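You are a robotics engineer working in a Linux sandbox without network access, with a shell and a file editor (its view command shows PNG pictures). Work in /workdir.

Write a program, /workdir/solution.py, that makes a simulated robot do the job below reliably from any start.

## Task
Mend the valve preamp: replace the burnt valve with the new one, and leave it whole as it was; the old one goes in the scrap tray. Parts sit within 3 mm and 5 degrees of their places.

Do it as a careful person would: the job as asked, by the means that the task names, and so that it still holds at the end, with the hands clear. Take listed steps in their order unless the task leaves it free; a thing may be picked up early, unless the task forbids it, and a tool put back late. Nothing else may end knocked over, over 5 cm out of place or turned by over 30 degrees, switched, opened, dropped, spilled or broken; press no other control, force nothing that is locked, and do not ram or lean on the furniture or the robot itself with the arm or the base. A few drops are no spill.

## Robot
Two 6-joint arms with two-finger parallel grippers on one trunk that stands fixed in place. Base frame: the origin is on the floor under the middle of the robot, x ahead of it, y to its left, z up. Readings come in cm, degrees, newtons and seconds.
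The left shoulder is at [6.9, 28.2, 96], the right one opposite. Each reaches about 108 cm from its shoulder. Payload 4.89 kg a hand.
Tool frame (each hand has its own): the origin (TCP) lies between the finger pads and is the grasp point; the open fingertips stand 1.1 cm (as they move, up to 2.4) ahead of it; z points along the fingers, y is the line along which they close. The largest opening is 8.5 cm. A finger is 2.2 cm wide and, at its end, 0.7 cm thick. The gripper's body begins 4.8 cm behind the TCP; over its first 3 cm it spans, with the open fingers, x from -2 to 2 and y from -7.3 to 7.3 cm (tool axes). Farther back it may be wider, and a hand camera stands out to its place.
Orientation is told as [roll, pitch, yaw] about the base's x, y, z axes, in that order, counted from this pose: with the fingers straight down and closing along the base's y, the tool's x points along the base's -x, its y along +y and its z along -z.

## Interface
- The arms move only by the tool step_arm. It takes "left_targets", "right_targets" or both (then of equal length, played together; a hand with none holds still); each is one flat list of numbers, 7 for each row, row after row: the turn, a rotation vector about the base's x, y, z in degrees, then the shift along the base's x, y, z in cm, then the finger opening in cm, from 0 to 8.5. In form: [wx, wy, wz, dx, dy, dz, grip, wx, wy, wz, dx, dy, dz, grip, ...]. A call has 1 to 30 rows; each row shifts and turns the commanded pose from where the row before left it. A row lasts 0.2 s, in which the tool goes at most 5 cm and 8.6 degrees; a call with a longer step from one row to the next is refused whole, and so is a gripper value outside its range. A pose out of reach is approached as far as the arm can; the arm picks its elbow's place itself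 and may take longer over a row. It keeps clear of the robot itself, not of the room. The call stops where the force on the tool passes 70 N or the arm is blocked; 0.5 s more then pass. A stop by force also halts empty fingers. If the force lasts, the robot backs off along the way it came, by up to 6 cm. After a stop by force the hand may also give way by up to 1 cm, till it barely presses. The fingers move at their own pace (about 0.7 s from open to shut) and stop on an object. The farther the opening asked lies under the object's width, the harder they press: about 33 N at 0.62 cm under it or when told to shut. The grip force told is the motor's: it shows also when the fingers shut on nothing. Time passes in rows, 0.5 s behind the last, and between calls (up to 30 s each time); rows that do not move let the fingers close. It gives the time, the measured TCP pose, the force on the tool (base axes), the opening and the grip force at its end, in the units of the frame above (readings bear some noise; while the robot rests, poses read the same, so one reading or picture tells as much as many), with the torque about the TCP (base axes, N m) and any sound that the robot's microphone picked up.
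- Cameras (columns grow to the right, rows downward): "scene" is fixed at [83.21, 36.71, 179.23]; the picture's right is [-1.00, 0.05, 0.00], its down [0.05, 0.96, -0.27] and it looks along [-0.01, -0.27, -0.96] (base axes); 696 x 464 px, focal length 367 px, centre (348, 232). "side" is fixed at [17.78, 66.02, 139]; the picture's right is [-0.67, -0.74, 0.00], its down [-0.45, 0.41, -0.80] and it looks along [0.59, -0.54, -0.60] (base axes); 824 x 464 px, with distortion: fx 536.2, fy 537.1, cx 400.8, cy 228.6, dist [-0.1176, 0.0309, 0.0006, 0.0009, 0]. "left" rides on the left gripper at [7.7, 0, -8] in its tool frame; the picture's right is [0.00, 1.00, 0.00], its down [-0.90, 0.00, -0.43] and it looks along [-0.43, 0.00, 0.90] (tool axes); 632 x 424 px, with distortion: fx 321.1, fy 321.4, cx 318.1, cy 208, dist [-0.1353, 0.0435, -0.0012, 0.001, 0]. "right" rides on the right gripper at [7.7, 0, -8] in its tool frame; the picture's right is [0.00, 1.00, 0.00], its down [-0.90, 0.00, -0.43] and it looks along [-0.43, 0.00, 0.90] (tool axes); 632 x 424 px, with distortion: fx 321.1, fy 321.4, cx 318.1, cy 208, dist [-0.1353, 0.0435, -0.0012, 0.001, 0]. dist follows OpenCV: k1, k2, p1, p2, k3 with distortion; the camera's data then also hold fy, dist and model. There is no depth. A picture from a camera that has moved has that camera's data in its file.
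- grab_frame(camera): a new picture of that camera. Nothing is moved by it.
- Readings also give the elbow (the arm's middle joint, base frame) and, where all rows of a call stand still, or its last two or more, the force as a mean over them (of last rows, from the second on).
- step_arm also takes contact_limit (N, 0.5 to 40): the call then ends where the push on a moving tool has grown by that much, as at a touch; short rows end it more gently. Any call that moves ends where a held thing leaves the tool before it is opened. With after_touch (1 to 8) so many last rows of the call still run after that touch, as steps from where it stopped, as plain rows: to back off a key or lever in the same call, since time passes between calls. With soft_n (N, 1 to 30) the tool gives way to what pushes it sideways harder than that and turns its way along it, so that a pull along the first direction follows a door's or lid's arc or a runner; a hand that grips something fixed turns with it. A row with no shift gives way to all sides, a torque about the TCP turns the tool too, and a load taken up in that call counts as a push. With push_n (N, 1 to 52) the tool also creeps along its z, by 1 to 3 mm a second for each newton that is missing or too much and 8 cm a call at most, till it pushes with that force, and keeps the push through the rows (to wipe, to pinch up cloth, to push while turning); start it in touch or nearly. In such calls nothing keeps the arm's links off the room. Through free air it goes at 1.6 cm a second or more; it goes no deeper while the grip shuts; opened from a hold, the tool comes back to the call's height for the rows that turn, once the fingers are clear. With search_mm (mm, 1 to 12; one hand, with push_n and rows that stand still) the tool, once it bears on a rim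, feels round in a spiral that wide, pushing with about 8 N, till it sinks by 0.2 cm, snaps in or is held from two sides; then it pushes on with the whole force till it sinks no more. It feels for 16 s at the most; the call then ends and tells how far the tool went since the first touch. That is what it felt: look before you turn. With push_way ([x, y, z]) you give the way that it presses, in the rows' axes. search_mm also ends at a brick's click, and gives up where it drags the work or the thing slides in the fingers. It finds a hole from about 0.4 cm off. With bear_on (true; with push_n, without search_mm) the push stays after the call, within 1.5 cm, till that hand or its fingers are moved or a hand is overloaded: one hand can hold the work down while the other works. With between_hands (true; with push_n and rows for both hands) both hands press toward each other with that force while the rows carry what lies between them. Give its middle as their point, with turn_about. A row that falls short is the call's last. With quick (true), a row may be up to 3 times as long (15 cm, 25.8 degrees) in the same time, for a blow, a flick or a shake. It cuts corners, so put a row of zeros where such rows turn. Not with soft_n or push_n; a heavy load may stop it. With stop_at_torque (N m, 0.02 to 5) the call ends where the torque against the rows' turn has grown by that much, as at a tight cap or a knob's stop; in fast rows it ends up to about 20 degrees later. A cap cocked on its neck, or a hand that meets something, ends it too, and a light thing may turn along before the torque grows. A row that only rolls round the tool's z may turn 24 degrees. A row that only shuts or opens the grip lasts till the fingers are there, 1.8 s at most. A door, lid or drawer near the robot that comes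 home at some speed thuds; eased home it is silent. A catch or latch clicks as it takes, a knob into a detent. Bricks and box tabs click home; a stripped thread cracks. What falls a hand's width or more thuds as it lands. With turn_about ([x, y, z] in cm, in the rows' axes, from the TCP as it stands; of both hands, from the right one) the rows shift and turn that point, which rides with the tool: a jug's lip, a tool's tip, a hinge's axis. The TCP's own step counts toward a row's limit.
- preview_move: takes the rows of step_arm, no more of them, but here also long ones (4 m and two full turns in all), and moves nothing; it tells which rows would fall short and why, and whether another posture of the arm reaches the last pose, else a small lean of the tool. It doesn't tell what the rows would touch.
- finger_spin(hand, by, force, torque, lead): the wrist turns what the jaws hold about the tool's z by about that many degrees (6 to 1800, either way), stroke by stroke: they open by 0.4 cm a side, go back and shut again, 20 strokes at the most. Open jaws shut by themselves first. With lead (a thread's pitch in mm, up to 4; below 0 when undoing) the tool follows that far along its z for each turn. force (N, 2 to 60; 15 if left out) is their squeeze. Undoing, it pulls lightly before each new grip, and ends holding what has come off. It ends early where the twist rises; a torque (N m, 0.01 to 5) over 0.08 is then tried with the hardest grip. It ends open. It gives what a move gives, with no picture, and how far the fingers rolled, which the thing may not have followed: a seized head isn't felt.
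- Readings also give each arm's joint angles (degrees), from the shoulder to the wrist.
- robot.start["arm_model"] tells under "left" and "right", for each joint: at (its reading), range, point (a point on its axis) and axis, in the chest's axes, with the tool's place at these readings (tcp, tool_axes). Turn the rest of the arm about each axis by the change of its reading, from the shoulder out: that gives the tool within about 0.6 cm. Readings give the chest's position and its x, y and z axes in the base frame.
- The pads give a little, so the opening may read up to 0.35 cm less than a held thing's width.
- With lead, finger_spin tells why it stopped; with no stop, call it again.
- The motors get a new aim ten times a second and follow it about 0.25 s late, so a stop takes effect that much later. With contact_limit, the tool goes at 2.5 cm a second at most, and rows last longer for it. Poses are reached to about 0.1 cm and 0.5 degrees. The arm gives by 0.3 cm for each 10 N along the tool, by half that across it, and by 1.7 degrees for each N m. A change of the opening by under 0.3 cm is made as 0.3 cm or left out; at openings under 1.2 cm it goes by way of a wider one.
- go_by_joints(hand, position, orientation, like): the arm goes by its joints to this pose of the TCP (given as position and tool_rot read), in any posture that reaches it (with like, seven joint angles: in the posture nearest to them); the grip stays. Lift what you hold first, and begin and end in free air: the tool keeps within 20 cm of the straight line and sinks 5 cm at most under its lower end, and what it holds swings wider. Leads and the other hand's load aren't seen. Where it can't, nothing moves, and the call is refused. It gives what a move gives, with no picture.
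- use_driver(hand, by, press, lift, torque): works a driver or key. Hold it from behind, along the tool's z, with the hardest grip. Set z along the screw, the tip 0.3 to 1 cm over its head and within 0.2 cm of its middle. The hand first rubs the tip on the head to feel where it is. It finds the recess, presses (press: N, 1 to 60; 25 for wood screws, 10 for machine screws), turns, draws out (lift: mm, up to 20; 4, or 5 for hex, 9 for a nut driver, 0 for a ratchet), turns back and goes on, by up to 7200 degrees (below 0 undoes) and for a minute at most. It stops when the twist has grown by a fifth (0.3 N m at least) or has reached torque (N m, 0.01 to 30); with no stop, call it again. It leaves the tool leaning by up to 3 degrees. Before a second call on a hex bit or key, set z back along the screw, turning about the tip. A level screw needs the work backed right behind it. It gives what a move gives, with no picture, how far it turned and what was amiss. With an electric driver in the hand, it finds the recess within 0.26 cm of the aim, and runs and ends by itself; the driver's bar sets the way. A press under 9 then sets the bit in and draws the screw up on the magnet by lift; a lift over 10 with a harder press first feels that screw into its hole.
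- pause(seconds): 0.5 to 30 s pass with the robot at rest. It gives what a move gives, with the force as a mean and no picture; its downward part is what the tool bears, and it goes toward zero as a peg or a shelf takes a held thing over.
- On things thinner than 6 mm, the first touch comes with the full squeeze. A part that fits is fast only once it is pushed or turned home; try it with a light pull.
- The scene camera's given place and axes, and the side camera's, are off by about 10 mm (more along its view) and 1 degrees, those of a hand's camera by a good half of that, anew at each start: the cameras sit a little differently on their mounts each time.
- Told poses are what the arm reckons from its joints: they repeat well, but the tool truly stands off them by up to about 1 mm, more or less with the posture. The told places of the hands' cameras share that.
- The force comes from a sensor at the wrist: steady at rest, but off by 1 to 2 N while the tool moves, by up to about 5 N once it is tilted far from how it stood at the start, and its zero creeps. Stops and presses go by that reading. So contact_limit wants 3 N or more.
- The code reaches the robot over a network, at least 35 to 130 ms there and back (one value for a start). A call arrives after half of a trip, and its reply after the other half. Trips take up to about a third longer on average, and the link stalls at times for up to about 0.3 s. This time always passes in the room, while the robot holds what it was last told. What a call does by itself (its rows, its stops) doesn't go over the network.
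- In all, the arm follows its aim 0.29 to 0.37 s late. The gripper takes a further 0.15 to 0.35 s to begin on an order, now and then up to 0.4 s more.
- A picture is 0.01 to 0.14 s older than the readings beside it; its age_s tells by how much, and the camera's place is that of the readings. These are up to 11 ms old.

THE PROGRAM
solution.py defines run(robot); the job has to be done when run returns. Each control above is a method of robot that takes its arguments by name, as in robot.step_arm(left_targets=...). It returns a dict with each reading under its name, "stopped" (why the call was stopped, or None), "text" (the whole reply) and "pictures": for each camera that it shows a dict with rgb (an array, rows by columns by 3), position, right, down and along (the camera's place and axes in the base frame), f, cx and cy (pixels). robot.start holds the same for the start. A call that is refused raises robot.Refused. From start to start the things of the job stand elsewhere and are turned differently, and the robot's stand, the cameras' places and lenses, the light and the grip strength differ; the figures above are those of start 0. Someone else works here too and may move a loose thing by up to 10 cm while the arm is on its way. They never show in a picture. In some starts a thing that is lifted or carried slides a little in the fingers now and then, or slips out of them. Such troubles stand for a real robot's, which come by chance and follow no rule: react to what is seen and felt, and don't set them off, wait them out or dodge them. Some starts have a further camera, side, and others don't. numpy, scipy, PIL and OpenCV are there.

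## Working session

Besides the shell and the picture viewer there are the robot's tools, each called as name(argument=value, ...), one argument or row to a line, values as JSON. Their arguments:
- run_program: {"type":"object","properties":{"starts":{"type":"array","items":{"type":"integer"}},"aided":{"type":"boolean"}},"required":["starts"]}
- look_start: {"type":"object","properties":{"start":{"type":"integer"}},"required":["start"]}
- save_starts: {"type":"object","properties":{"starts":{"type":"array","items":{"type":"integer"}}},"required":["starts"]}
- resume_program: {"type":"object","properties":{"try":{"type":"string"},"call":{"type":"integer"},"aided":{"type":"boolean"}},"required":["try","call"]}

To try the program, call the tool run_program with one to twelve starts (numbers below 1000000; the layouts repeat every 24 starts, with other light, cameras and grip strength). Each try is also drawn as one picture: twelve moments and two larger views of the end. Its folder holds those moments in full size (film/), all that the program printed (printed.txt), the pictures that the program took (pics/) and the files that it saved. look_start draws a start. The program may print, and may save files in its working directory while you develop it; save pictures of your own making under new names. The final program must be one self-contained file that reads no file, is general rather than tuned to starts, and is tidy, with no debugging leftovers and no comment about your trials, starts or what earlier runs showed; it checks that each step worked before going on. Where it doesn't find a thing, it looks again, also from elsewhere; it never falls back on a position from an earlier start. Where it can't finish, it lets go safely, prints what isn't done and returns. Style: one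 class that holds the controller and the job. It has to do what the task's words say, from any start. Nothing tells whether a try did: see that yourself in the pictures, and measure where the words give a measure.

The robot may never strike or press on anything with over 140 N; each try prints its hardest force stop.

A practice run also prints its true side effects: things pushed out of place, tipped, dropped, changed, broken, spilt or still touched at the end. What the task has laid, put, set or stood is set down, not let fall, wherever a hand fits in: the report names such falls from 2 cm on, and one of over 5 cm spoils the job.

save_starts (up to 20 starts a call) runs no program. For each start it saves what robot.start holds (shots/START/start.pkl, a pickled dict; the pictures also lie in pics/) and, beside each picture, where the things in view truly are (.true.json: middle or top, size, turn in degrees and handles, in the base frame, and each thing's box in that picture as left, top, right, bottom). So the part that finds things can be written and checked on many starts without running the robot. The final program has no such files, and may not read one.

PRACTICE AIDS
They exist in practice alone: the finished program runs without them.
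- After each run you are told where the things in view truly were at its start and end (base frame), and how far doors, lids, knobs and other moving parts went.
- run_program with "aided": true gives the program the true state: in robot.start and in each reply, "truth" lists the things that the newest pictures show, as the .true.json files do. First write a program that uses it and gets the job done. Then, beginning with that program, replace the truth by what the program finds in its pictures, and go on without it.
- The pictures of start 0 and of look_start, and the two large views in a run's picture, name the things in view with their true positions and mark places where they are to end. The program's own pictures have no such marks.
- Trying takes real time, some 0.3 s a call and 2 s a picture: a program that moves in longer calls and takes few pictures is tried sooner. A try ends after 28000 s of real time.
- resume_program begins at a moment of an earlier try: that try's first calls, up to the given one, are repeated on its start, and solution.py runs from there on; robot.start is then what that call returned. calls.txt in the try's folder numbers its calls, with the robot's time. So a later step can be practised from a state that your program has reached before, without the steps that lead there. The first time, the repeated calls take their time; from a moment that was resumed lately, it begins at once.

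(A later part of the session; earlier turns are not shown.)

```bash
cd /workdir && sed -n 420,830p solution.py
```

```text
                                                for name, at in ((hand, poses), (other, self.tool(other)[None])))
        apart = np.linalg.norm(ours[:, radii > 0.5, None] - theirs[0, their_radii > 0.5], axis=-1)
        return (apart - radii[radii > 0.5, None] - their_radii[their_radii > 0.5]).min(axis=(1, 2))

    @staticmethod
    def body(part):
        """Middles of balls of about a centimetre's radius that fill a part."""
        ticks = [np.linspace(1.05 - size / 2, size / 2 - 1.05, int(np.ceil(size / 2.1))) for size in part.size]
        return np.array(list(product(*ticks))) + part.size[2] / 2 * Z

    def load(self, hand):
        """Balls in the tool frame that fill what the hand holds."""
        if self.hold is None or self.hold.hand != hand:
            return ()
        return [(*middle, 1.2) for middle in carry(np.linalg.inv(self.hold.pose), self.body(self.hold.part))]

    # ------------------------------------------------------------------ motion

    def take_in(self, reply):
        self.reply = reply
        self.heard += "".join(line for line in reply["text"].splitlines() if line.startswith("heard"))
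        if self.hold is not None and self.width(self.hold.hand) < self.hold.width - 0.6:
            self.lose_hold()
            raise RuntimeError("it slipped out of the fingers")

    def send(self, hand, rows, **options):
        """Play rows of (turn, shift) with the hand's present opening; False if they were cut short."""
        for first in range(0, len(rows), 30):
            flat = [float(v) for row in rows[first:first + 30] for v in (*row, self.opening[hand])]
            self.take_in(self.robot.step_arm(**{hand + "_targets": flat}, **options))
            if self.reply["stopped"]:
                return False
        return True

    def follow(self, hand, poses, pace=4.0, **options):
        """Move the tool through poses, in straight lines from each to the next."""
        rows, last = [], self.tool(hand)
        for pose in poses:
            twist = Rotation.from_matrix(pose[:3, :3] @ last[:3, :3].T).as_rotvec(degrees=True)
            shift = pose[:3, 3] - last[:3, 3]
            count = max(1, int(np.ceil(max(np.linalg.norm(twist) / 8.2, np.linalg.norm(shift) / pace))))
            rows += [np.concatenate([twist, shift]) / count] * count
            last = pose
        return self.send(hand, rows, **options)

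    def set_opening(self, hand, opening):
        if opening != self.opening[hand]:
            self.opening[hand] = float(opening)
            self.send(hand, [np.zeros(6)])

    def rise(self, hand, height, pace=3.0):
        return self.follow(hand, [shifted(self.tool(hand), height * Z)], pace)

    def lower(self, hand, height, limit, way=Z):
        """Go down along a line to a height, or till something is met twice at the same place; the height reached."""
        for _ in range(6):
            before = self.tool(hand)
            goal = shifted(before, (height - before[2, 3]) * way / way[2])
            free = self.follow(hand, [goal], pace=0.25, contact_limit=limit)
            if free and self.tool(hand)[2, 3] > height + 0.5:
                self.failed.append(before)
                raise RuntimeError(f"the {hand} arm does not reach so far down")
            if free or before[2, 3] - self.tool(hand)[2, 3] < 0.08:
                break
        return self.tool(hand)[2, 3]

    def leg(self, hand, start, end):
        """Tool poses from one set of joint angles to another, three for each row."""
        rows = int(np.ceil(np.linalg.norm((end - start) / JOINT_STEP)))
        return self.arm_at(hand, np.linspace(start, end, 1 + 3 * rows))[0]

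    def climb(self, hand, pose, level):
        """Tool poses up to a level: straight up as far as the arm reaches, then on by the shoulder alone."""
        poses = shifted(pose, np.arange(0, max(level - pose[2, 3], 0) + 1, 1.2)[:, None] * Z)
        joints, room = self.joints_for(hand, poses)
        last = np.cumprod(room[1:] > 0).sum()
        beyond = self.leg(hand, joints[last], joints[last] - (0, len(poses) - 1 - last, 0, 0, 0, 0))
        return np.concatenate([poses[:last + 1], beyond[1:]])

    def route(self, hand, goal):
        """Tool poses of a free way to the goal: up as far as need be, across evenly in the joints, and down.

        On the way across, the load has room to slide down in the fingers."""
        ends, width, load = (self.tool(hand), goal), self.width(hand), self.load(hand)
        for need, level in product((1.5, 0.5), np.arange(min(end[2, 3] for end in ends), self.desk + 52, 2.5)):
            up, down = (self.climb(hand, end, level) for end in ends)
            across = self.leg(hand, *self.joints_for(hand, np.stack([up[-1], down[-1]]))[0])
            sagging = shifted(across, -2 * Z * bool(load and len(across) > 4))
            *upright, over = (self.clearance(hand, poses, width, load=load)
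                              for poses in (up, down, np.concatenate([across, sagging])))
            if (over.min() > need and all(gap.min() > min(need, gap[0] - 0.2) for gap in upright)
                    and self.between_arms(hand, across).min() > 3):
                return [*up[:0:-3][::-1], *across[3::3], *down[::-1][3:-1:3], goal]
        return None

    def travel(self, hand, goal):
        """Go to a pose in free air; the other arm stands aside first."""
        self.stand_aside(HANDS[hand == "left"])
        self.go_round(hand, goal)

    def go_round(self, hand, goal):
        for _ in range(2):
            poses = self.route(hand, goal)
            if poses is None:
                raise RuntimeError(f"there is no free way for the {hand} arm")
            if self.follow(hand, poses):
                return
        raise RuntimeError(f"the {hand} arm was stopped on its way: {self.reply['stopped']}")

    def stand_aside(self, hand):
        rest = self.arm_at(hand, np.array([-22 * self.arms[hand].sense, 2, 90, 0, 0, 0], float))[0]
        if np.linalg.norm(rest[:3, 3] - self.tool(hand)[:3, 3]) > 2:
            self.go_round(hand, rest)

    # ------------------------------------------------------------------ pictures

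    def snap(self, camera):
        self.take_in(self.robot.pause(seconds=0.6))
        picture = self.robot.grab_frame(camera=camera)["pictures"][camera]
        return self.view_of(camera, picture)

    def view_of(self, camera, picture):
        axes = np.stack([picture["right"], picture["down"], picture["along"]], -1)
        told = frame(picture["position"], Rotation.from_matrix(axes).as_matrix())
        return SimpleNamespace(
            camera=camera, rgb=np.asarray(picture["rgb"], np.float32), told=told,
            focal=np.array([picture["f"], picture.get("fy", picture["f"])]),
            middle=np.array([picture["cx"], picture["cy"]]) - 0.5,
            dist=np.array(picture.get("dist", np.zeros(5)), float),
            tool=told @ np.linalg.inv(CAMERA) if camera in HANDS else None,
            opening=self.width(camera) if camera in HANDS else None)

    def eye(self, view):
        return nudged(view.told, self.mount[view.camera])

    def project(self, view, points, eye=None):
        """Pixels of points; those behind or far beside the camera land outside the picture."""
        eye = self.eye(view) if eye is None else eye
        local = (points - eye[:3, 3]) @ eye[:3, :3]
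        x, y = np.moveaxis(np.clip(local[..., :2] / np.maximum(local[..., 2:], 1e-3), -2, 2), -1, 0)
        k1, k2, p1, p2, _ = view.dist
        r2 = x * x + y * y
        scale = 1 + k1 * r2 + k2 * r2 * r2
        return view.middle + view.focal * np.stack([x * scale + 2 * p1 * x * y + p2 * (r2 + 2 * x * x),
                                                    y * scale + 2 * p2 * x * y + p1 * (r2 + 2 * y * y)], -1)

    @staticmethod
    def sample(image, pixels):
        """An image's values at pixels of any shape; nothing (zero) outside it."""
        flat = pixels.reshape(-1, 2).astype(np.float32)
        padded = np.resize(flat, (len(flat) // 512 + 1, 512, 2))
        values = cv2.remap(image, padded, None, cv2.INTER_LINEAR).reshape((-1,) + image.shape[2:])
        return values[:len(flat)].reshape(pixels.shape[:-1] + image.shape[2:])

    @staticmethod
    def ground(middle, reach, step, height):
        """A square grid of points at one height."""
        ticks = np.arange(-reach, reach + step / 2, step)
        return np.stack(np.meshgrid(middle[0] + ticks, middle[1] + ticks, [height], indexing="ij"), -1)[:, :, 0]

    def hidden(self, part, eyes, margin):
        """For each of some eyes, the share of a part that other things hide from it."""
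        points, solids = carry(part.pose, part.outline[::6, :3]), self.solids([part])
        return np.any([hides(solid, points, eyes[:, None], margin) for solid in solids], axis=0).mean(axis=1)

    def viewpoint(self, hand, target, distance, sight, spin=None, part=None, unlike=None):
        """A free tool pose from which the camera sees the target, about along the line of sight.

        If it can, it sees a given part whole, and from another side than in the view unlike."""
        leans = [np.eye(3)] + [turn(turn(Z, way) @ X, tilt) for tilt, way in
                               product(range(10, 70, 10), range(0, 360, 30))]
        axes = (np.array(leans)[:, None] @ turn(Z, np.arange(0, 360, 15)) @ TOOL_DOWN).reshape(-1, 3, 3)
        rays = axes @ unit([-0.36, 0, 0.93])
        poses = frame(target - distance * rays - axes @ CAMERA[:3, 3], axes)
        joints, room = self.joints_for(hand, poses)
        wish = self.joints_for(hand, self.tool(hand))[0][5] if spin is None else spin
        cost = (angle_between(rays, sight) + 0.15 * angle_between(axes[..., 2], -Z)
                + (0.06 if spin is None else 0.4) * np.abs(joints[:, 5] - wish))
        if part is not None:
            cost += 100 * self.hidden(part, target - distance * rays, 0.9)
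        if unlike is not None:
            cost += 2 * np.maximum(25 - angle_between(rays, target - unlike.told[:3, 3]), 0)
        order = [i for i in np.argsort(cost) if room[i] > 3]
        for first in range(0, len(order), 50):
            batch = poses[order[first:first + 50]]
            free = self.clearance(hand, batch, OPEN, load=self.load(hand)) > 2
            if free.any():
                return batch[np.argmax(free)]
        return None

    def look(self, hand, target, distance, sight=-Z, **wishes):
        for extra in (0, 4, 9, 15):
            pose = self.viewpoint(hand, np.asarray(target), distance + extra, sight, **wishes)
            if pose is not None:
                self.travel(hand, pose)
                if self.hold is None:
                    self.set_opening(hand, OPEN)
                return self.snap(hand)
        raise RuntimeError(f"the {hand} hand has no view of {np.round(target)}")

    # ------------------------------------------------------------------ finding the preamp

    def spot_preamp(self, views, tried=()):
        """The preamp's rough pose, by its cool-coloured deck and three bright rings, away from places tried before."""
        step = 0.5
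        cells = self.ground((70, 0), 70, step, self.desk + DECK[2])
        patch = self.ground((0, 0), 17, step, 0)[..., :2]
        apart = np.linalg.norm(patch, axis=-1)
        ring, between = (apart > 0.7) & (apart < 1.5), (apart > 1.9) & (apart < 2.7)
        deck, rings, sightings = np.zeros((3,) + cells.shape[:2])
        for view in views:
            cool = np.clip((np.log((view.rgb[..., 2] + 8) / (view.rgb[..., 0] + 8)) + 0.26) / 0.22, 0, 1)
            bright = self.sample(np.log(view.rgb.mean(axis=2) + 8), self.project(view, cells + SHIELD[2] * Z))
            bright = np.clip(bright - cv2.GaussianBlur(bright, (0, 0), 5), -0.5, 0.5)
            bright = cv2.filter2D(bright, -1, ring / ring.sum() - between / between.sum())
            seen = self.in_sight(view, cells) & self.in_sight(view, cells + SHIELD[2] * Z)
            deck += seen * self.sample(cool, self.project(view, cells))
            rings += seen * ndimage.maximum_filter(bright, 3)
            sightings += seen
        deck, rings = np.stack([deck, rings]) / np.maximum(sightings, len(views) / 2)
        shunned, best = sum(np.linalg.norm(cells - place, axis=-1) < 15 for place in tried), (-np.inf, None)
        for yaw in range(-180, 180, 4):
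            local = patch @ turn(Z, yaw)[:2, :2]
            outside = np.max(np.abs(local) - DECK[:2] / 2, axis=-1)
            rim, around = (outside < 0) & (outside > -1.6), (outside > 1.5) & (outside < 4)
            sockets = np.min(np.linalg.norm(local[:, :, None] - SOCKETS[:, :2], axis=-1), axis=-1) < step
            score = (cv2.filter2D(deck, -1, rim / rim.sum() - around / around.sum())
                     + cv2.filter2D(rings, -1, sockets / sockets.sum()) - shunned)
            if score.max() > best[0]:
                cell = np.unravel_index(np.argmax(score), score.shape)
                best = score.max(), frame(cells[cell] - DECK[2] * Z, turn(Z, yaw))
        return best[1]

    # ------------------------------------------------------------------ matching outlines

    def uncovered(self, view):
        """The pixels that the camera's own fingers and palm leave free."""
        free = np.zeros(view.rgb.shape[:2], np.uint8)
        free[3:-3, 3:-3] = 1
        if view.tool is not None:
            tip, pad = self.fingertip(view.opening), view.opening / 2
            for side, block in product((-1, 1), (((-1.1, 1.1), (pad, pad + 1.4), (tip, tip - 4)),
                                                 ((-2, 2.1), (pad - 0.1, pad + 3.4), (tip - 3.9, tip - 6.5)),
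                                                 ((-2, 2.1), (0, pad + 1), (-4.6, -7)))):
                corners = carry(view.tool, np.array(list(product(*block))) * (1, side, 1))
                cv2.fillConvexPoly(free, cv2.convexHull(self.project(view, corners).round().astype(np.int32)), 0)
        return cv2.erode(free, np.ones((3, 3))).astype(np.float32)

    def in_sight(self, view, points, solids=()):
        seen = self.sample(self.uncovered(view), self.project(view, points)) > 0.99
        for solid in solids:
            seen[seen] = ~hides(solid, points[seen], self.eye(view)[:3, 3])
        return seen

    @staticmethod
    def tones(rgb):
        """Brightness and hue on a scale where grain is even; a change of hue counts for more."""
        root = np.sqrt(rgb + 4)
        grey = root.mean(axis=-1, keepdims=True)
        return np.concatenate([grey, 1.7 * (root - grey)], axis=-1)

    def edge_field(self, view, blur):
        """For each pixel the direction of its edge, as a vector of twice the angle and a length up to one."""
        tone = cv2.GaussianBlur(self.tones(view.rgb), (0, 0), 0.9) * np.float32([1, 0.6, 0.6, 0.6])
        dx, dy = (cv2.Sobel(tone, -1, *order) / 8 for order in ((1, 0), (0, 1)))
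        field = np.dstack([np.sum(dx * dx - dy * dy, axis=-1), np.sum(2 * dx * dy, axis=-1)])
        field *= (self.uncovered(view) / (np.sum(dx * dx + dy * dy, axis=-1) + 0.05))[..., None]
        return cv2.GaussianBlur(field, (0, 0), blur)

    def scores(self, views, part, poses, slack):
        """How well the part's outline runs along the pictures' edges at each pose, give or take slack cm."""
        total, count = np.zeros(len(poses)), np.zeros(len(poses))
        for view in views:
            eye, middles = self.eye(view), carry(poses, [part.size[2] / 2 * Z])[:, 0]
            seen = np.flatnonzero(self.in_sight(view, middles))
            if len(seen) == 0:
                continue
            outline = outline_at(part, poses[seen[len(seen) // 2]], eye).T.astype(np.float32)
            points, along = outline[:3] + outline[9:] * outline[6:9], outline[3:6]
            scale = view.focal[0] / np.median(np.linalg.norm(middles[seen] - eye[:3, 3], axis=1))
            field = self.edge_field(view, max(0.5, slack * scale))
            for chunk in np.array_split(seen, 1 + len(seen) // 800):
                local = np.linalg.inv(eye) @ (facing(poses[chunk], eye[:3, 3]) if part.round else poses[chunk])
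                axes, origin = (local[:, :3, i].astype(np.float32).swapaxes(0, 1) for i in (slice(3), slice(3, 4)))
                (x, y, z), (u, v, w) = axes @ points + origin, axes @ along
                x, y = x / z, y / z
                u, v, spread = u - x * w, v - y * w, np.minimum(x * x + y * y, 4)
                spread = 1 + spread * (float(view.dist[0]) + float(view.dist[1]) * spread)
                columns, rows = (float(f) * spread * at + float(c) for f, at, c in zip(view.focal, (x, y), view.middle))
                found = cv2.remap(field, columns, rows, cv2.INTER_LINEAR)
                total[chunk] += np.mean((found[..., 0] * (v * v - u * u) - found[..., 1] * 2 * u * v)
                                        / (u * u + v * v + 1e-6), axis=1)
            count[seen] += 1
        return total / np.maximum(count, len(views) / 2)

    def contour(self, view, outline, pose):
        """Where an outline's points lie for this camera, and their directions."""
        points = carry(pose, outline[:, :3])
        along, outward = outline[:, 3:6] @ pose[:3, :3].T, outline[:, 6:9] @ pose[:3, :3].T
        across = unit(np.cross(along, points - self.eye(view)[:3, 3]))
        across *= np.where(np.sum(across * outward, axis=1) < 0, -1, 1)[:, None]
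        return points + outline[:, 9:] * across, along

    def contour_of(self, view, thing, pose):
        eye = self.eye(view)
        return self.contour(view, outline_at(thing, pose, eye), facing(pose, eye[:3, 3]) if thing.round else pose)

    def best_slide(self, view, pixels, normal, slide):
        """The shift in the picture that lays most of an outline on edges."""
        tone = cv2.GaussianBlur(self.tones(view.rgb), (0, 0), 1.2)
        shifts = self.ground((0, 0), slide, max(1.0, slide / 20), 0)[..., :2].reshape(-1, 1, 2)
        change = self.sample(tone, pixels + shifts + 1.5 * normal) - self.sample(tone, pixels + shifts - 1.5 * normal)
        return shifts[np.argmax(np.minimum(np.linalg.norm(change, axis=-1), 1.0).sum(axis=1))]

    def match_edges(self, view, points, along, slide, reach):
        """For each point: the nearest strong edge across its line, that line's normal, the edge's weight."""
        pixels = self.project(view, points)
        ahead = unit(self.project(view, points + 0.01 * along) - pixels)
        normal = ahead[:, ::-1] * (1, -1)
        if slide:
            pixels = pixels + self.best_slide(view, pixels, normal, slide)
        steps = np.arange(-reach - 1, reach + 1.01, 0.5)
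        comb = (pixels[:, None, None] + steps[:, None, None] * normal[:, None, None]
                + np.arange(-2, 3)[:, None] * ahead[:, None, None])
        tone = self.tones(self.sample(view.rgb, comb).mean(axis=2))
        strength, steps = np.linalg.norm(tone[:, 2:] - tone[:, :-2], axis=-1), steps[1:-1]
        peaks = (strength[:, 1:-1] >= strength[:, :-2]) & (strength[:, 1:-1] >= strength[:, 2:])
        merit = peaks * np.sqrt(strength[:, 1:-1]) * np.exp(-0.5 * (steps[1:-1] / (0.8 * reach)) ** 2)
        best, row = np.argmax(merit, axis=1) + 1, np.arange(len(points))
        before, at, after = (strength[row, best + i] for i in (-1, 0, 1))
        offset = steps[best] + 0.25 * (after - before) / np.maximum(2 * at - before - after, 1e-6)
        weight = np.clip((at - 0.12) / 0.5, 0, 1) * peaks.any(axis=1)
        return pixels + np.clip(offset, -reach, reach)[:, None] * normal, normal, weight

    def fit(self, views, thing, pose, free, rounds, solids=(), fingers=(), axes=np.eye(3)):
        """Move a thing till its outline lies on edges in the views; with matched fingers, the cameras too.

        free tells how far it may be off along and about the axes. Each round tells how many pixels
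        the whole outline may slide, and how far each point then looks for its edge.
        Gives the pose and the share of the outline that found an edge."""
        free, pivot = np.asarray(free, float), frame(carry(pose, thing.size[2] / 2 * Z), axes)
        loose, within, change, share = np.flatnonzero(free), np.linalg.inv(pivot) @ pose, np.zeros(6), 0.0
        cameras = HANDS if fingers else ()
        for slide, reach in rounds:
            matches = list(fingers)
            for view in views:
                points, along = self.contour_of(view, thing, pose)
                seen = self.in_sight(view, points, solids)
                if seen.any():
                    matches.append((view, True, carry(np.linalg.inv(pose), points[seen]),
                                    *self.match_edges(view, points[seen], along[seen], slide, reach)))
            if not matches:
                return pose, 0.0

            def misfit(values):
                change[loose] = values[:len(loose)]
                self.mount.update(zip(cameras, values[len(loose):].reshape(-1, 6).copy()))
                moved = nudged(pivot, change) @ within
                return np.concatenate(
                    [weight * np.sum((self.project(view, carry(moved, at) if moves else at) - found) * normal, axis=1)
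                     for view, moves, at, found, normal, weight in matches]
                    + [0.3 * change[loose] / free[loose]] + [0.3 * self.mount[camera] for camera in cameras])

            guess = np.concatenate([change[loose]] + [self.mount[camera] for camera in cameras])
            result = least_squares(misfit, guess, loss="cauchy", f_scale=0.15 + 0.15 * reach + 0.1 * slide, max_nfev=15)
            weights = np.concatenate([match[-1] for match in matches])
            errors = np.abs(misfit(result.x)[:len(weights)])
            share = np.mean((weights > 0.3) & (errors < weights))
            pose = nudged(pivot, change) @ within
        return pose, share

    # ------------------------------------------------------------------ the survey

    def survey(self):
        """Look at the preamp and the desk round it from several sides with each hand."""
        for hand in HANDS:
            out = unit((self.amp[:3, 3] - self.arms[hand].base) * (1, 1, 0))
            aside = np.cross(out, Z) * self.arms[hand].sense
            middle = carry(self.amp, (0, 0, DECK[2]))
            for shift, sight, spin in ((6 * aside - 3 * out, 0.9 * out, 0), (3 * aside, 0.3 * out + 0.4 * aside, -80),
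                                       (8 * aside + 3 * out, 0.3 * out, 0), (6 * aside, 0.2 * out - 0.4 * aside, 80),
                                       (5 * aside, 0 * out, 160), (24 * aside + 2 * out, -0.1 * aside, 80),
                                       (24 * aside - 2 * out, 0.3 * out + 0.2 * aside, 0)):
                self.views.append(self.look(hand, middle + shift, 36, sight - Z, spin=spin * self.arms[hand].sense))

    def finger_outline(self, opening):
        """The light side faces of both fingers, in the tool frame."""
        tip, pad = self.fingertip(opening), opening / 2
        lines = [((0.1, -0.5), (0.1, -3.4), (-1, 0), 0.38), ((0.62, -0.5), (0.62, -3.4), (1, 0), 0.38),
                 ((0.2, -0.27), (0.52, -0.27), (0, 1), 0.08), ((0.2, -3.69), (0.52, -3.69), (0, -1), 0.08)]
        return np.vstack([edge(*((1.1, side * (pad + y), tip + z) for y, z in ends), (0, side * out, ahead), step=step)
                          for side in (-1, 1) for *ends, (out, ahead), step in lines])

    def centre_camera(self, hand):
        """Shift a hand's camera on its mount till it sees the fingers' faces lighter than what is round them."""
        views, ticks = [view for view in self.views if view.camera == hand], np.arange(-2.4, 2.45, 0.08)
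        first, outline = views[0], self.finger_outline(views[0].opening)[::2]
        grey = np.log(np.median([view.rgb for view in views], axis=0).mean(axis=-1) + 8)
        grey, scores = cv2.GaussianBlur(grey, (0, 0), 1.2), []
        shifts = np.stack(np.meshgrid(ticks, ticks, ticks), -1).reshape(len(ticks), -1, 1, 3)
        sides = [carry(first.tool, outline[:, :3] + by * outline[:, 6:9]) for by in (-0.08, 0.08)]
        for layer in shifts @ first.told[:3, :3].T:
            inside, outside = (self.sample(grey, self.project(first, side - layer, first.told)) for side in sides)
            scores.append(np.clip(inside - outside, -0.3, 0.3).sum(axis=1))
        self.mount[hand] = np.append(shifts.reshape(-1, 3)[np.argmax(scores)], np.zeros(3))

    def match_fingers(self):
        """The fingers' edges in the survey, as fit takes them."""
        contours = [(view, *self.contour(view, self.finger_outline(view.opening), view.tool)) for view in self.views]
        return [(view, False, points, *self.match_edges(view, points, along, 0, 4)) for view, points, along in contours]
```

```bash
cd /workdir && sed -n 830,1220p solution.py
```

```text
    def calibrate(self, guess):
        """Measure the preamp's pose, and how the hands' cameras sit; the share of its edges and the fingers' found."""
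        sharp = SimpleNamespace(outline=preamp_outline(SOCKETS), size=DECK, round=False)
        rough = SimpleNamespace(outline=np.vstack([sharp.outline, rectangle(SOCKETS[1] + CAGE[2] * Z, CAGE)]),
                                size=DECK, round=False)
        self.amp = guess
        for hand in HANDS:
            self.centre_camera(hand)
        for thing, rounds in ((rough, ((56, 6), (24, 5), (10, 4))), (sharp, ((4, 3), (0, 2), (0, 1.5)))):
            hiding = preamp_solids(self.amp) + [box(self.amp @ frame(SOCKETS[1]), CAGE - (0, 0, 1.3))]
            self.amp, share = self.fit(self.views, thing, self.amp, (2, 2, 1, 0, 0, 3), rounds, hiding,
                                       self.match_fingers())
        self.desk = self.amp[2, 3]
        return share

    def find_preamp(self):
        """Spot the preamp in the scene camera's picture, then spot and measure it with the hands' cameras."""
        view, tried = self.view_of("scene", self.robot.start["pictures"]["scene"]), []
        for _ in range(3):
            self.amp, self.views = self.spot_preamp([view], tried), []
            tried.append(self.amp[:3, 3])
            self.survey()
            spotted = self.spot_preamp(self.views)
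            fits = [(self.calibrate(spotted @ frame(axes=turn(Z, way))), self.amp) for way in (0, 180)]
            if self.calibrate(max(fits, key=lambda entry: entry[0])[1]) > 0.7:
                self.fixed = preamp_solids(self.amp)
                self.give_seat(self.cage, SOCKETS[1])
                return
            self.mount = {camera: np.zeros(6) for camera in self.mount}
            self.desk = USUAL_DESK_HEIGHT
            for hand in HANDS:
                self.stand_aside(hand)
            view = self.snap("scene")
        raise RuntimeError("the preamp was not found")

    def give_seat(self, part, place):
        part.seat, part.seated = frame(place), True
        part.pose = self.amp @ part.seat

    def find_burnt(self):
        """The burnt valve shows a brown top through its shield, the sound ones a silver top."""
        tops = carry(self.amp, SOCKETS + (VALVE_SEAT + 5.7) * Z)
        spots = tops[:, None] + np.vstack([arc(0 * Z, radius, 16)[:, :3] for radius in (0.15, 0.3, 0.45)])
        brown = np.zeros(len(SOCKETS))
        for distance in (28, 22, 34):
            view = self.look(self.nearer(tops[1]), tops[1], distance)
            red, _, blue = np.moveaxis(self.sample(view.rgb, self.project(view, spots)), -1, 0)
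            brown += np.median(np.log((red + 6) / (blue + 6)), axis=1)
            if np.diff(np.sort(brown))[-1] > 0.2:
                self.socket = int(np.argmax(brown))
                self.fixed = preamp_solids(self.amp, self.socket)
                self.give_seat(self.shield, SOCKETS[self.socket])
                self.give_seat(self.burnt, SOCKETS[self.socket] + VALVE_SEAT * Z)
                self.new.seat = self.burnt.seat
                return
        raise RuntimeError("no valve looks burnt")

    def nearer(self, point):
        if self.hold is not None:
            return self.hold.hand
        return min(HANDS, key=lambda hand: np.linalg.norm(self.arms[hand].base - point))

    # ------------------------------------------------------------------ the map of the desk

    def tint(self, view):
        """For each pixel, how far its brightness and its hue are from those of the desk's top."""
        logs = np.log(cv2.medianBlur(cv2.GaussianBlur(view.rgb, (0, 0), 0.8), 5) + 6)
        around = self.ground(self.amp[:3, 3], 45, 0.7, self.desk).reshape(-1, 3)
        around = around[self.in_sight(view, around, self.solids())]
        if self.map is None:
            around = around[np.argsort(distance_to(box(self.amp, DECK), around))[:1500]]
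        else:
            around = around[self.look_up(self.map.bare, around) > 0.99]
        change = logs - np.median(self.sample(logs, self.project(view, np.vstack([around, self.amp[:3, 3]]))), axis=0)
        grey = change.mean(axis=-1)
        return np.dstack([grey, np.linalg.norm(change - grey[..., None], axis=-1)])

    def look_up(self, layer, points):
        return self.sample(layer, (points[..., 1::-1] - self.map.cells[0, 0, 1::-1]) / MAP_STEP)

    def bare_desk(self, views, cells, known):
        """The cells at which the views see the desk's top bare, in patches that reach to known cells."""
        sightings, votes = np.zeros((2,) + known.shape)
        for view in views:
            seen = self.in_sight(view, cells, self.solids())
            grey, hue = self.sample(self.tint(view), self.project(view, cells[seen])).T
            sightings += seen
            votes[seen] += (hue < 0.055) & (grey < 0.4) & (grey > -0.55)
        bare = ndimage.binary_opening(votes >= np.maximum(0.55 * sightings, 2), np.ones((5, 5)))
        labels = ndimage.label(bare)[0]
        sizes = np.bincount(labels.ravel()) * MAP_STEP ** 2
        return bare & np.isin(labels, labels[known & (sizes[labels] > 40)])

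    def draw_map(self):
        """Mark where the survey saw the desk's top bare, and carve out what may stand on the rest."""
        self.map = None
        cells = self.ground(self.amp[:3, 3], MAP_REACH, MAP_STEP, self.desk)
        from_preamp = distance_to(box(self.amp, DECK), cells)
        bare = self.bare_desk(self.views, cells, from_preamp < 6)
        if not bare.any():
            raise RuntimeError("the desk's top cannot be made out")
        back = cells @ self.amp[:3, 0]
        counts, bins = np.histogram(back[bare], np.arange(back.min(), back.max(), 0.6))
        ledge = back - bins[np.argmax(counts > 0.4 * counts.max())]
        self.map = SimpleNamespace(cells=cells, ledge=ledge, bare=np.float32(bare & (ledge > 0.5)),
                                   through=np.zeros((len(MAP_LEVELS) - 1,) + bare.shape, bool),
                                   empty=(ledge < 0.5) | (from_preamp < 0.8))
        self.carve(self.views)

    def extend_map(self, views):
        grid = self.map
        grid.bare[self.bare_desk(views, grid.cells, grid.bare > 0) & (grid.ledge > 0.5)] = 1
        self.carve(views)

    def carve(self, views):
        """Clear the space through which the views see the desk's top."""
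        grid = self.map
        top = cv2.dilate(grid.bare, np.ones((13, 13)))
        for view in views:
            grey, hue = np.moveaxis(self.tint(view), -1, 0)
            other = np.float32((hue > 0.11) | (grey > 0.5) | (grey < -0.9))
            other = cv2.morphologyEx(other, cv2.MORPH_OPEN, np.ones((2, 2)))
            clear = 1 - cv2.morphologyEx(other, cv2.MORPH_CLOSE, np.ones((7, 7)))
            eye = self.eye(view)[:3, 3]
            for through, level in zip(grid.through, MAP_LEVELS):
                doubtful = ~through & ~grid.empty
                points = grid.cells[doubtful] + level * Z
                behind = eye + (points - eye) * (eye[2] - self.desk) / max(eye[2] - self.desk - level, 0.1)
                seen = self.sample(clear, self.project(view, points)) * self.look_up(top, behind) > 0.5
                seen[seen] = self.in_sight(view, behind[seen], self.solids())
                through[doubtful] = seen
        height = np.append(0, MAP_LEVELS[1:])[np.cumprod(~grid.through, axis=0).sum(axis=0)] * ~grid.empty
        grid.height = np.maximum(height, TALLEST * ndimage.binary_closing(height > 15, np.ones((15, 15))))
        self.update_map()

    def update_map(self):
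        """Leave the parts to their own shapes, and tell for each level how far off the nearest thing is."""
        grid = self.map
        for part in self.parts:
            if part.pose is not None:
                apart = distance_to(self.shape(part), grid.cells + (self.middle(part)[2] - self.desk) * Z)
                grid.empty |= (apart < (0.25 if part.round else 0.7)) | (apart < 1.3) & (grid.height < 1.3)
        grid.height = grid.height * ~grid.empty
        steps = [cv2.distanceTransform(np.uint8(grid.height < level), cv2.DIST_L2, 5) for level in MAP_LEVELS[1:]]
        grid.apart = MAP_STEP * (np.clip(steps, 0.5, 200) - 0.5)

    def clutter_distance(self, points):
        """Distance of points from what the map shows; before there is one, from all that might be."""
        high = points[..., 2] - self.desk
        if self.map is None:
            return high - TALLEST
        gap = np.full(high.shape, np.inf)
        for apart, level in zip(self.map.apart, MAP_LEVELS[1:]):
            gap = np.minimum(gap, np.hypot(self.look_up(apart, points), np.maximum(high - level, 0)))
        return gap

    # ------------------------------------------------------------------ finding the parts

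    def support(self, spots):
        """Spots on the desk, raised to the deck or the tray's floor where these lie over them."""
        level = np.where(distance_to(box(self.amp, DECK), spots + Z) < 0, DECK[2], 0.0)
        if self.tray.pose is not None:
            level[distance_to(self.shape(self.tray), spots + Z) < 0] = TRAY_FLOOR
        return spots + level[..., None] * Z

    @staticmethod
    def resting(part, spots, headings, tilt=0, about=Y):
        """Poses of a part that stands, leans or lies with its middle over each spot, turned each way."""
        axes = turn(Z, np.asarray(headings, float)) @ turn(about, tilt)
        foot = np.abs(turn(about, tilt)[2]) @ part.size / 2 * Z - part.size[2] / 2 * axes[..., 2]
        return frame(spots[:, None] + foot, axes).reshape(-1, 4, 4)

    @staticmethod
    def middle(part, pose=None):
        pose = part.pose if pose is None else pose
        return pose[..., :3, 3] + part.size[2] / 2 * pose[..., :3, 2]

    def sharpen(self, views, part, pose, spans, step, twist, axes=np.eye(3)):
        """The best pose, and its score, on a grid that spans so far along and about the axes."""
        sizes = [step] * 3 + [twist] * 3
        ticks = [size * np.arange(-(span // size), span // size + 1) for span, size in zip(spans, sizes)]
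        changes, pivot = np.array(list(product(*ticks))), frame(self.middle(part, pose), axes)
        moves = frame(changes[:, :3], Rotation.from_rotvec(changes[:, 3:], degrees=True).as_matrix())
        poses = pivot @ moves @ np.linalg.inv(pivot) @ pose
        scores = self.scores(views, part, poses, 0.4 * step)
        return poses[np.argmax(scores)], scores.max()

    def candidates(self, views, part, poses, count):
        """The likeliest few of the poses, each at a place of its own and made more exact."""
        scores, found = self.scores(views, part, poses, 0.2), []
        for _ in range(count):
            best = poses[np.argmax(scores)]
            scores[np.linalg.norm(self.middle(part, poses) - self.middle(part, best), axis=1) < 2] = -1
            found.append(self.sharpen(views, part, best, (0.5, 0.5, 0, 0, 0, 9), 0.15, 3))
        return sorted(found, key=lambda entry: -entry[1])

    def red_patch(self, views):
        """The tray's likely pose: it is the widest red patch on the desk."""
        cells = self.map.cells[::2, ::2]
        seen = np.array([self.in_sight(view, cells + Z) for view in views])
        red, green, _ = np.moveaxis([self.sample(view.rgb, self.project(view, cells + Z)) for view in views], -1, 0)
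        share = np.sum(seen * (red > 1.8 * green + 10), axis=0) / np.maximum(seen.sum(axis=0), len(views) / 3)
        share = ndimage.uniform_filter(share, 15)
        spots = self.ground(cells[np.unravel_index(np.argmax(share), share.shape)], 2.5, 0.5, self.desk)
        poses = self.resting(self.tray, spots.reshape(-1, 3), range(0, 180, 6))
        return self.candidates(views, self.tray, poses, 1)

    def pale_bars(self, views):
        """Poses at which a valve may lie: where the views show a pale bar with a bright end on the desk."""
        cells = self.map.cells + VALVE[0] / 2 * Z
        sightings, pale = np.zeros((2,) + cells.shape[:2], np.float32)
        for view in views:
            seen = self.in_sight(view, cells, self.solids([self.new]))
            grey, hue = self.sample(self.tint(view), self.project(view, cells[seen])).T
            sightings += seen
            pale[seen] += np.clip(grey / 0.8, 0, 1) * np.clip(2.4 - 10 * hue, 0, 1)
        pale /= np.maximum(sightings, 1)
        patch, headings, scores = self.ground((0, 0), 4.5, MAP_STEP, 0), range(0, 360, 10), []
        for way in headings:
            along, across, _ = np.moveaxis(patch @ turn(Z, way), -1, 0)
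            apart = np.hypot(np.maximum(np.abs(along) - 2, 0), across)
            areas = (np.hypot(along - 1.9, across) < 0.8, (np.abs(across) < 0.55) & (np.abs(along + 1) < 1.8),
                     np.abs(apart - 1.7) < 0.4)
            end, body, around = (cv2.filter2D(pale, -1, area / area.sum()) for area in areas)
            scores.append(np.minimum(end - 1.5 * around, 2.5 * (body - around)) + 0.5 * (end - 1.5 * around))
        best = np.max(scores, axis=0) * (ndimage.uniform_filter(self.map.bare, 27) > 0.2)
        best -= 0.05 * np.maximum(distance_to(box(self.amp, DECK), cells) - 18, 0)
        best -= sum(0.3 * (ndimage.maximum_filter(self.map.height, size) > 13) for size in (17, 27))
        found = []
        for _ in range(5):
            cell = np.unravel_index(np.argmax(best), best.shape)
            way = headings[np.argmax(scores, axis=0)[cell]]
            pose = self.resting(self.new, self.map.cells[cell][None], [way], 90)[0]
            pose, score = self.sharpen(views, self.new, pose, (0.65, 0.65, 0, 0, 0, 16), 0.15, 4)
            found.append((pose, best[cell] + 2 * score))
            best[np.linalg.norm(cells - cells[cell], axis=-1) < 4] = -1
        return sorted(found, key=lambda entry: -entry[1])[:3]

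    def outlines_near(self, views, part, reach):
        """Likely poses of a part that has fallen or been moved: at its seat, or in free room near where it last was."""
        spots = self.support(self.ground(self.middle(part, part.last), reach, 0.5, self.desk).reshape(-1, 3))
        spots, found = spots[self.gaps(spots + 1.1 * Z) > 0.2], self.candidates(views, part, part.last[None], 1)
        if part.round:
            manners = (0, [0]), (90, range(0, 360, 15))
        else:
            ways = heading(part.last[:3, 1]) - 90 + np.arange(-60, 61, 6)
            manners = [(0, ways)] + [(tilt, ways[5:-5]) for tilt in (48, -48, 70, -70, 90, -90)]
        core = np.unique(list(product((-1, 1), repeat=3)) * np.maximum(part.size / 2 - 1.45, 0), axis=0)
        core = core + part.size[2] / 2 * Z
        for tilt, ways in manners:
            poses = [self.resting(part, spots, [way], tilt) for way in ways]
            poses = np.concatenate([at[self.gaps(carry(at, core)).min(axis=1) > 0.2] for at in poses])
            found += self.candidates(views, part, poses, 1 + part.round) if len(poses) else []
        if part.seat is not None:
            found += self.candidates(views, part, shifted(self.amp @ part.seat, np.outer(np.arange(0, 2, 0.15), Z)), 1)
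        return sorted(found, key=lambda entry: -entry[1])[:4]

    def guesses(self, views, part, reach):
        found = self.red_patch(views) if part is self.tray else self.pale_bars(views) if part is self.new else []
        if part.last is not None and part is not self.tray:
            near = self.outlines_near(views, part, reach)
            found = near[:1] + found[:2] + near[1:]
        return [pose for pose, _ in found]

    def measure(self, views, part, pose):
        """A part's pose from close views, its score, and whether it rests askew."""
        hiding, rounds = self.solids([part]), ((0, 4), (0, 2.5), (0, 2))
        swing = 8 if not part.round else 180 if is_lying(pose) else 0
        pose, _ = self.sharpen(views, part, pose, (1.5, 1.5, 0, 0, 0, swing), 0.375, 8)
        free, _ = self.sharpen(views, part, shifted(pose, 0.4 * Z), (0.4, 0.4, 0.61, 12, 12, 6), 0.2, 6)
        leeway = 0.5, 0.5, 0.5, 8, 8, 0 if part.round else 8
        free, _ = self.fit(views, part, free, leeway, rounds, hiding, axes=free[:3, :3])
        lying, middle = part.round and is_lying(free), self.middle(part, free)
        spot = self.support(np.array([[*middle[:2], self.desk]]))
        level = self.resting(part, spot, [heading(free[:3, 2 if lying else 0])], 90 * lying)[0]
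        differs = angle_between(level[:3, 2], free[:3, 2]) > 7 or abs(self.middle(part, level)[2] - middle[2]) > 0.5
        if differs:
            level, _ = self.sharpen(views, part, level, (0.81, 0.81, 0, 0, 0, 0), 0.2, 6)
        level, _ = self.fit(views, part, level, (0.5, 0.5, 0, 0, 0, 8 * bool(swing)), rounds, hiding)
        scores = [self.scores(views, part, at[None], 0.08)[0] for at in (free, level)]
        askew = differs and scores[0] > scores[1] + CLEARLY_BETTER
        pose = free if askew else level
        singly = [self.sharpen([view], part, pose, (0.31, 0.31, 0, 0, 0, 0), 0.1, 2)[1] for view in views]
        return pose, max(*scores, np.mean(singly)), askew

    def examine(self, part, guesses):
        """Look closely, from two sides, at each guessed pose till the part is found; whether it was."""
        while guesses:
            part.pose = guesses[0]
            middle = self.middle(part)
            hand = self.nearer(middle)
            way = part.pose[:3, 2] if is_lying(part.pose) else np.cross(middle - self.arms[hand].base, Z)
            way, distance = 0.45 * unit(way * (1, 1, 0)), 11 + part.size.max()
            try:
                views = [self.look(hand, middle, distance, way - Z, part=part)]
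                views.append(self.look(hand, middle, distance, -way - Z, part=part, unlike=views[0]))
            finally:
                part.pose = None
            here = np.linalg.norm(self.middle(part, np.array(guesses)) - middle, axis=1) < 3.5
            pose, score, askew = max((self.measure(views, part, guess) for guess in compress(guesses, here)),
                                     key=lambda entry: entry[1])
            if score > part.match:
                part.pose, part.askew = pose, askew
                self.views += views
                self.extend_map(views)
                return True
            guesses = list(compress(guesses, ~here))
        return False

    def find(self, part):
        """Find a part: in the survey if it was never seen, else round its last place, and then farther afield."""
        part.pose, part.seated = None, False
        if part.last is None and self.examine(part, self.guesses(self.views, part, 0)):
            return
        for hand in HANDS:
            self.follow(hand, self.climb(hand, self.tool(hand), self.desk + TALLEST)[:0:-3][::-1])
        middle = self.amp[:3, 3] if part.last is None else np.array([*self.middle(part, part.last)[:2], self.desk + 3])
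        for reach, distance in ((12, 29), (16, 34), (24, 42)):
            self.search_way = turn(Z, 70) @ self.search_way
            views = [self.look(self.nearer(middle), middle, distance, side * self.search_way - Z)
                     for side in (0.35, 0, -0.35)]
            self.extend_map(views)
            if self.examine(part, self.guesses(views, part, reach)):
                return
        raise RuntimeError(f"the {part.name} was not found")

    def confirm(self, part, view):
        """Check in one more picture that a part is still at its pose, and take up a small difference."""
        shown = self.in_sight(view, self.contour_of(view, part, part.pose)[0]).mean()
        if shown < 0.3 or self.hidden(part, view.told[None, :3, 3], -0.2)[0] > 0.35:
            return
        swing = 6 * (not part.round or is_lying(part.pose))
        pose, score = self.sharpen([view], part, part.pose, (0.5, 0.5, 0, 0, 0, swing), 0.12, 2)
        # Rings and bars repeat, so a part still matches fairly well when it has been pushed along its length.
        if part is self.cage and abs(pose[2, 1]) < 0.7:
            _, pushed = self.sharpen([view], part, pose, (0.25, 10, 0, 0, 0, 0), 0.12, 2, pose[:3, :3])
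            score *= pushed < score + CLEARLY_BETTER
        else:
            moved, pushed = self.sharpen([view], part, part.pose, (1.5, 1.5, 0, 0, 0, swing), 0.12, 2)
            if pushed > score + CLEARLY_BETTER:
                pose, score = moved, pushed
        if score < min(shown, 0.85) * part.match:
            self.failed.append(view.tool)
            part.last, part.pose = part.pose, None
            raise RuntimeError(f"the {part.name} is not where it was")
        part.pose = self.fit([view], part, pose, (0.3, 0.3, 0, 0, 0, swing), ((0, 3), (0, 2)), self.solids([part]))[0]

    # ------------------------------------------------------------------ choosing grasps and places

    def grips(self, part):
        """Ways to hold a part, cheapest first: the tool's pose in its frame, the width held, the opening before."""
        radius, length, ways = part.size[0] / 2, part.size[2], []
        for tilt, side in product((0, 10, 20, 30, 45, 60, 70, 80, 90, 100, 110, 120, 135), (1, -1)):
            if not part.round and tilt > 30 or tilt == 0 and side < 0:
                continue
            # On a round part the pads reach past its axis as far as the desk allows when it lies, or a little less.
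            sine, cosine = np.sin(np.radians(tilt)), abs(np.cos(np.radians(tilt)))
            offsets = (0, 1.6) if not part.round else (0, 0.7, -0.7, 1.4, -1.4, -2.0) if tilt >= 60 else (0,)
            for spin, offset, short in product((0,) if part.round else (90, 270), offsets,
                                               (0, 0.25, 0.5) if 45 < tilt < 135 else (0,)):
                depth = (radius - 0.25 - short - 1.1 * cosine) / sine if part.round and tilt >= 30 else 0.0
                axes = turn(Z, spin) @ turn(Y, side * tilt) @ TOOL_DOWN
                point = (length / 2 + offset) * Z + (depth - self.fingertip(2 * radius)) * axes[:, 2]
                ways.append((frame(point, axes), 2 * radius, abs(offset) + 4 * short + tilt / 200))
        for side, offset, short in product((1, -1), (0, 0.6, -0.6), (0, 0.35)) if part.lies else ():
            point = (radius - 0.25 - short - self.fingertip(length), offset, length / 2)
            ways.append((frame(point, np.stack([side * Y, side * Z, X], -1)), length, 6 + abs(offset) + 2 * short))
        # A cage that has tipped over is held between its top and its foot, to be stood on one end.
        for side, roll, tilt in () if part.round else product((90, -90), (90, -90), (30, -30, 45, -45)):
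            axes = turn(Y, side) @ turn(Z, roll) @ turn(Y, tilt) @ TOOL_DOWN
            point = np.sign(side) * radius * X + length / 2 * Z + (1.9 - self.fingertip(length)) * axes[:, 2]
            ways.append((frame(point, axes), length, 6.0))
        grips = [SimpleNamespace(part=part, pose=pose, width=width, opening=min(width + play, OPEN),
                                 cost=cost + extra + 2.5 * self.end_on(part, pose))
                 for pose, width, cost in ways for play, extra in ((1.6, 0.0), (0.8, 1.6))]
        return sorted(grips, key=lambda grip: grip.cost)

    @staticmethod
    def end_on(part, pose):
        """Whether the hand's camera would see no more than the dome of a valve that is held so."""
        return part.lies and angle_between((pose @ CAMERA)[:3, 3] - part.size[2] / 2 * Z, Z) < 30

    @staticmethod
    def spins(part, poses):
        """For each pose of a part, all that are the same to it."""
        if not part.round:
            return poses[:, None]
        return facing(poses, poses[:, :3, 3] + (0.01, 0, 1))[:, None] @ frame(axes=turn(Z, np.arange(0, 360, 7.5)))

    def tool_poses(self, hand, grip, poses, rise):
```

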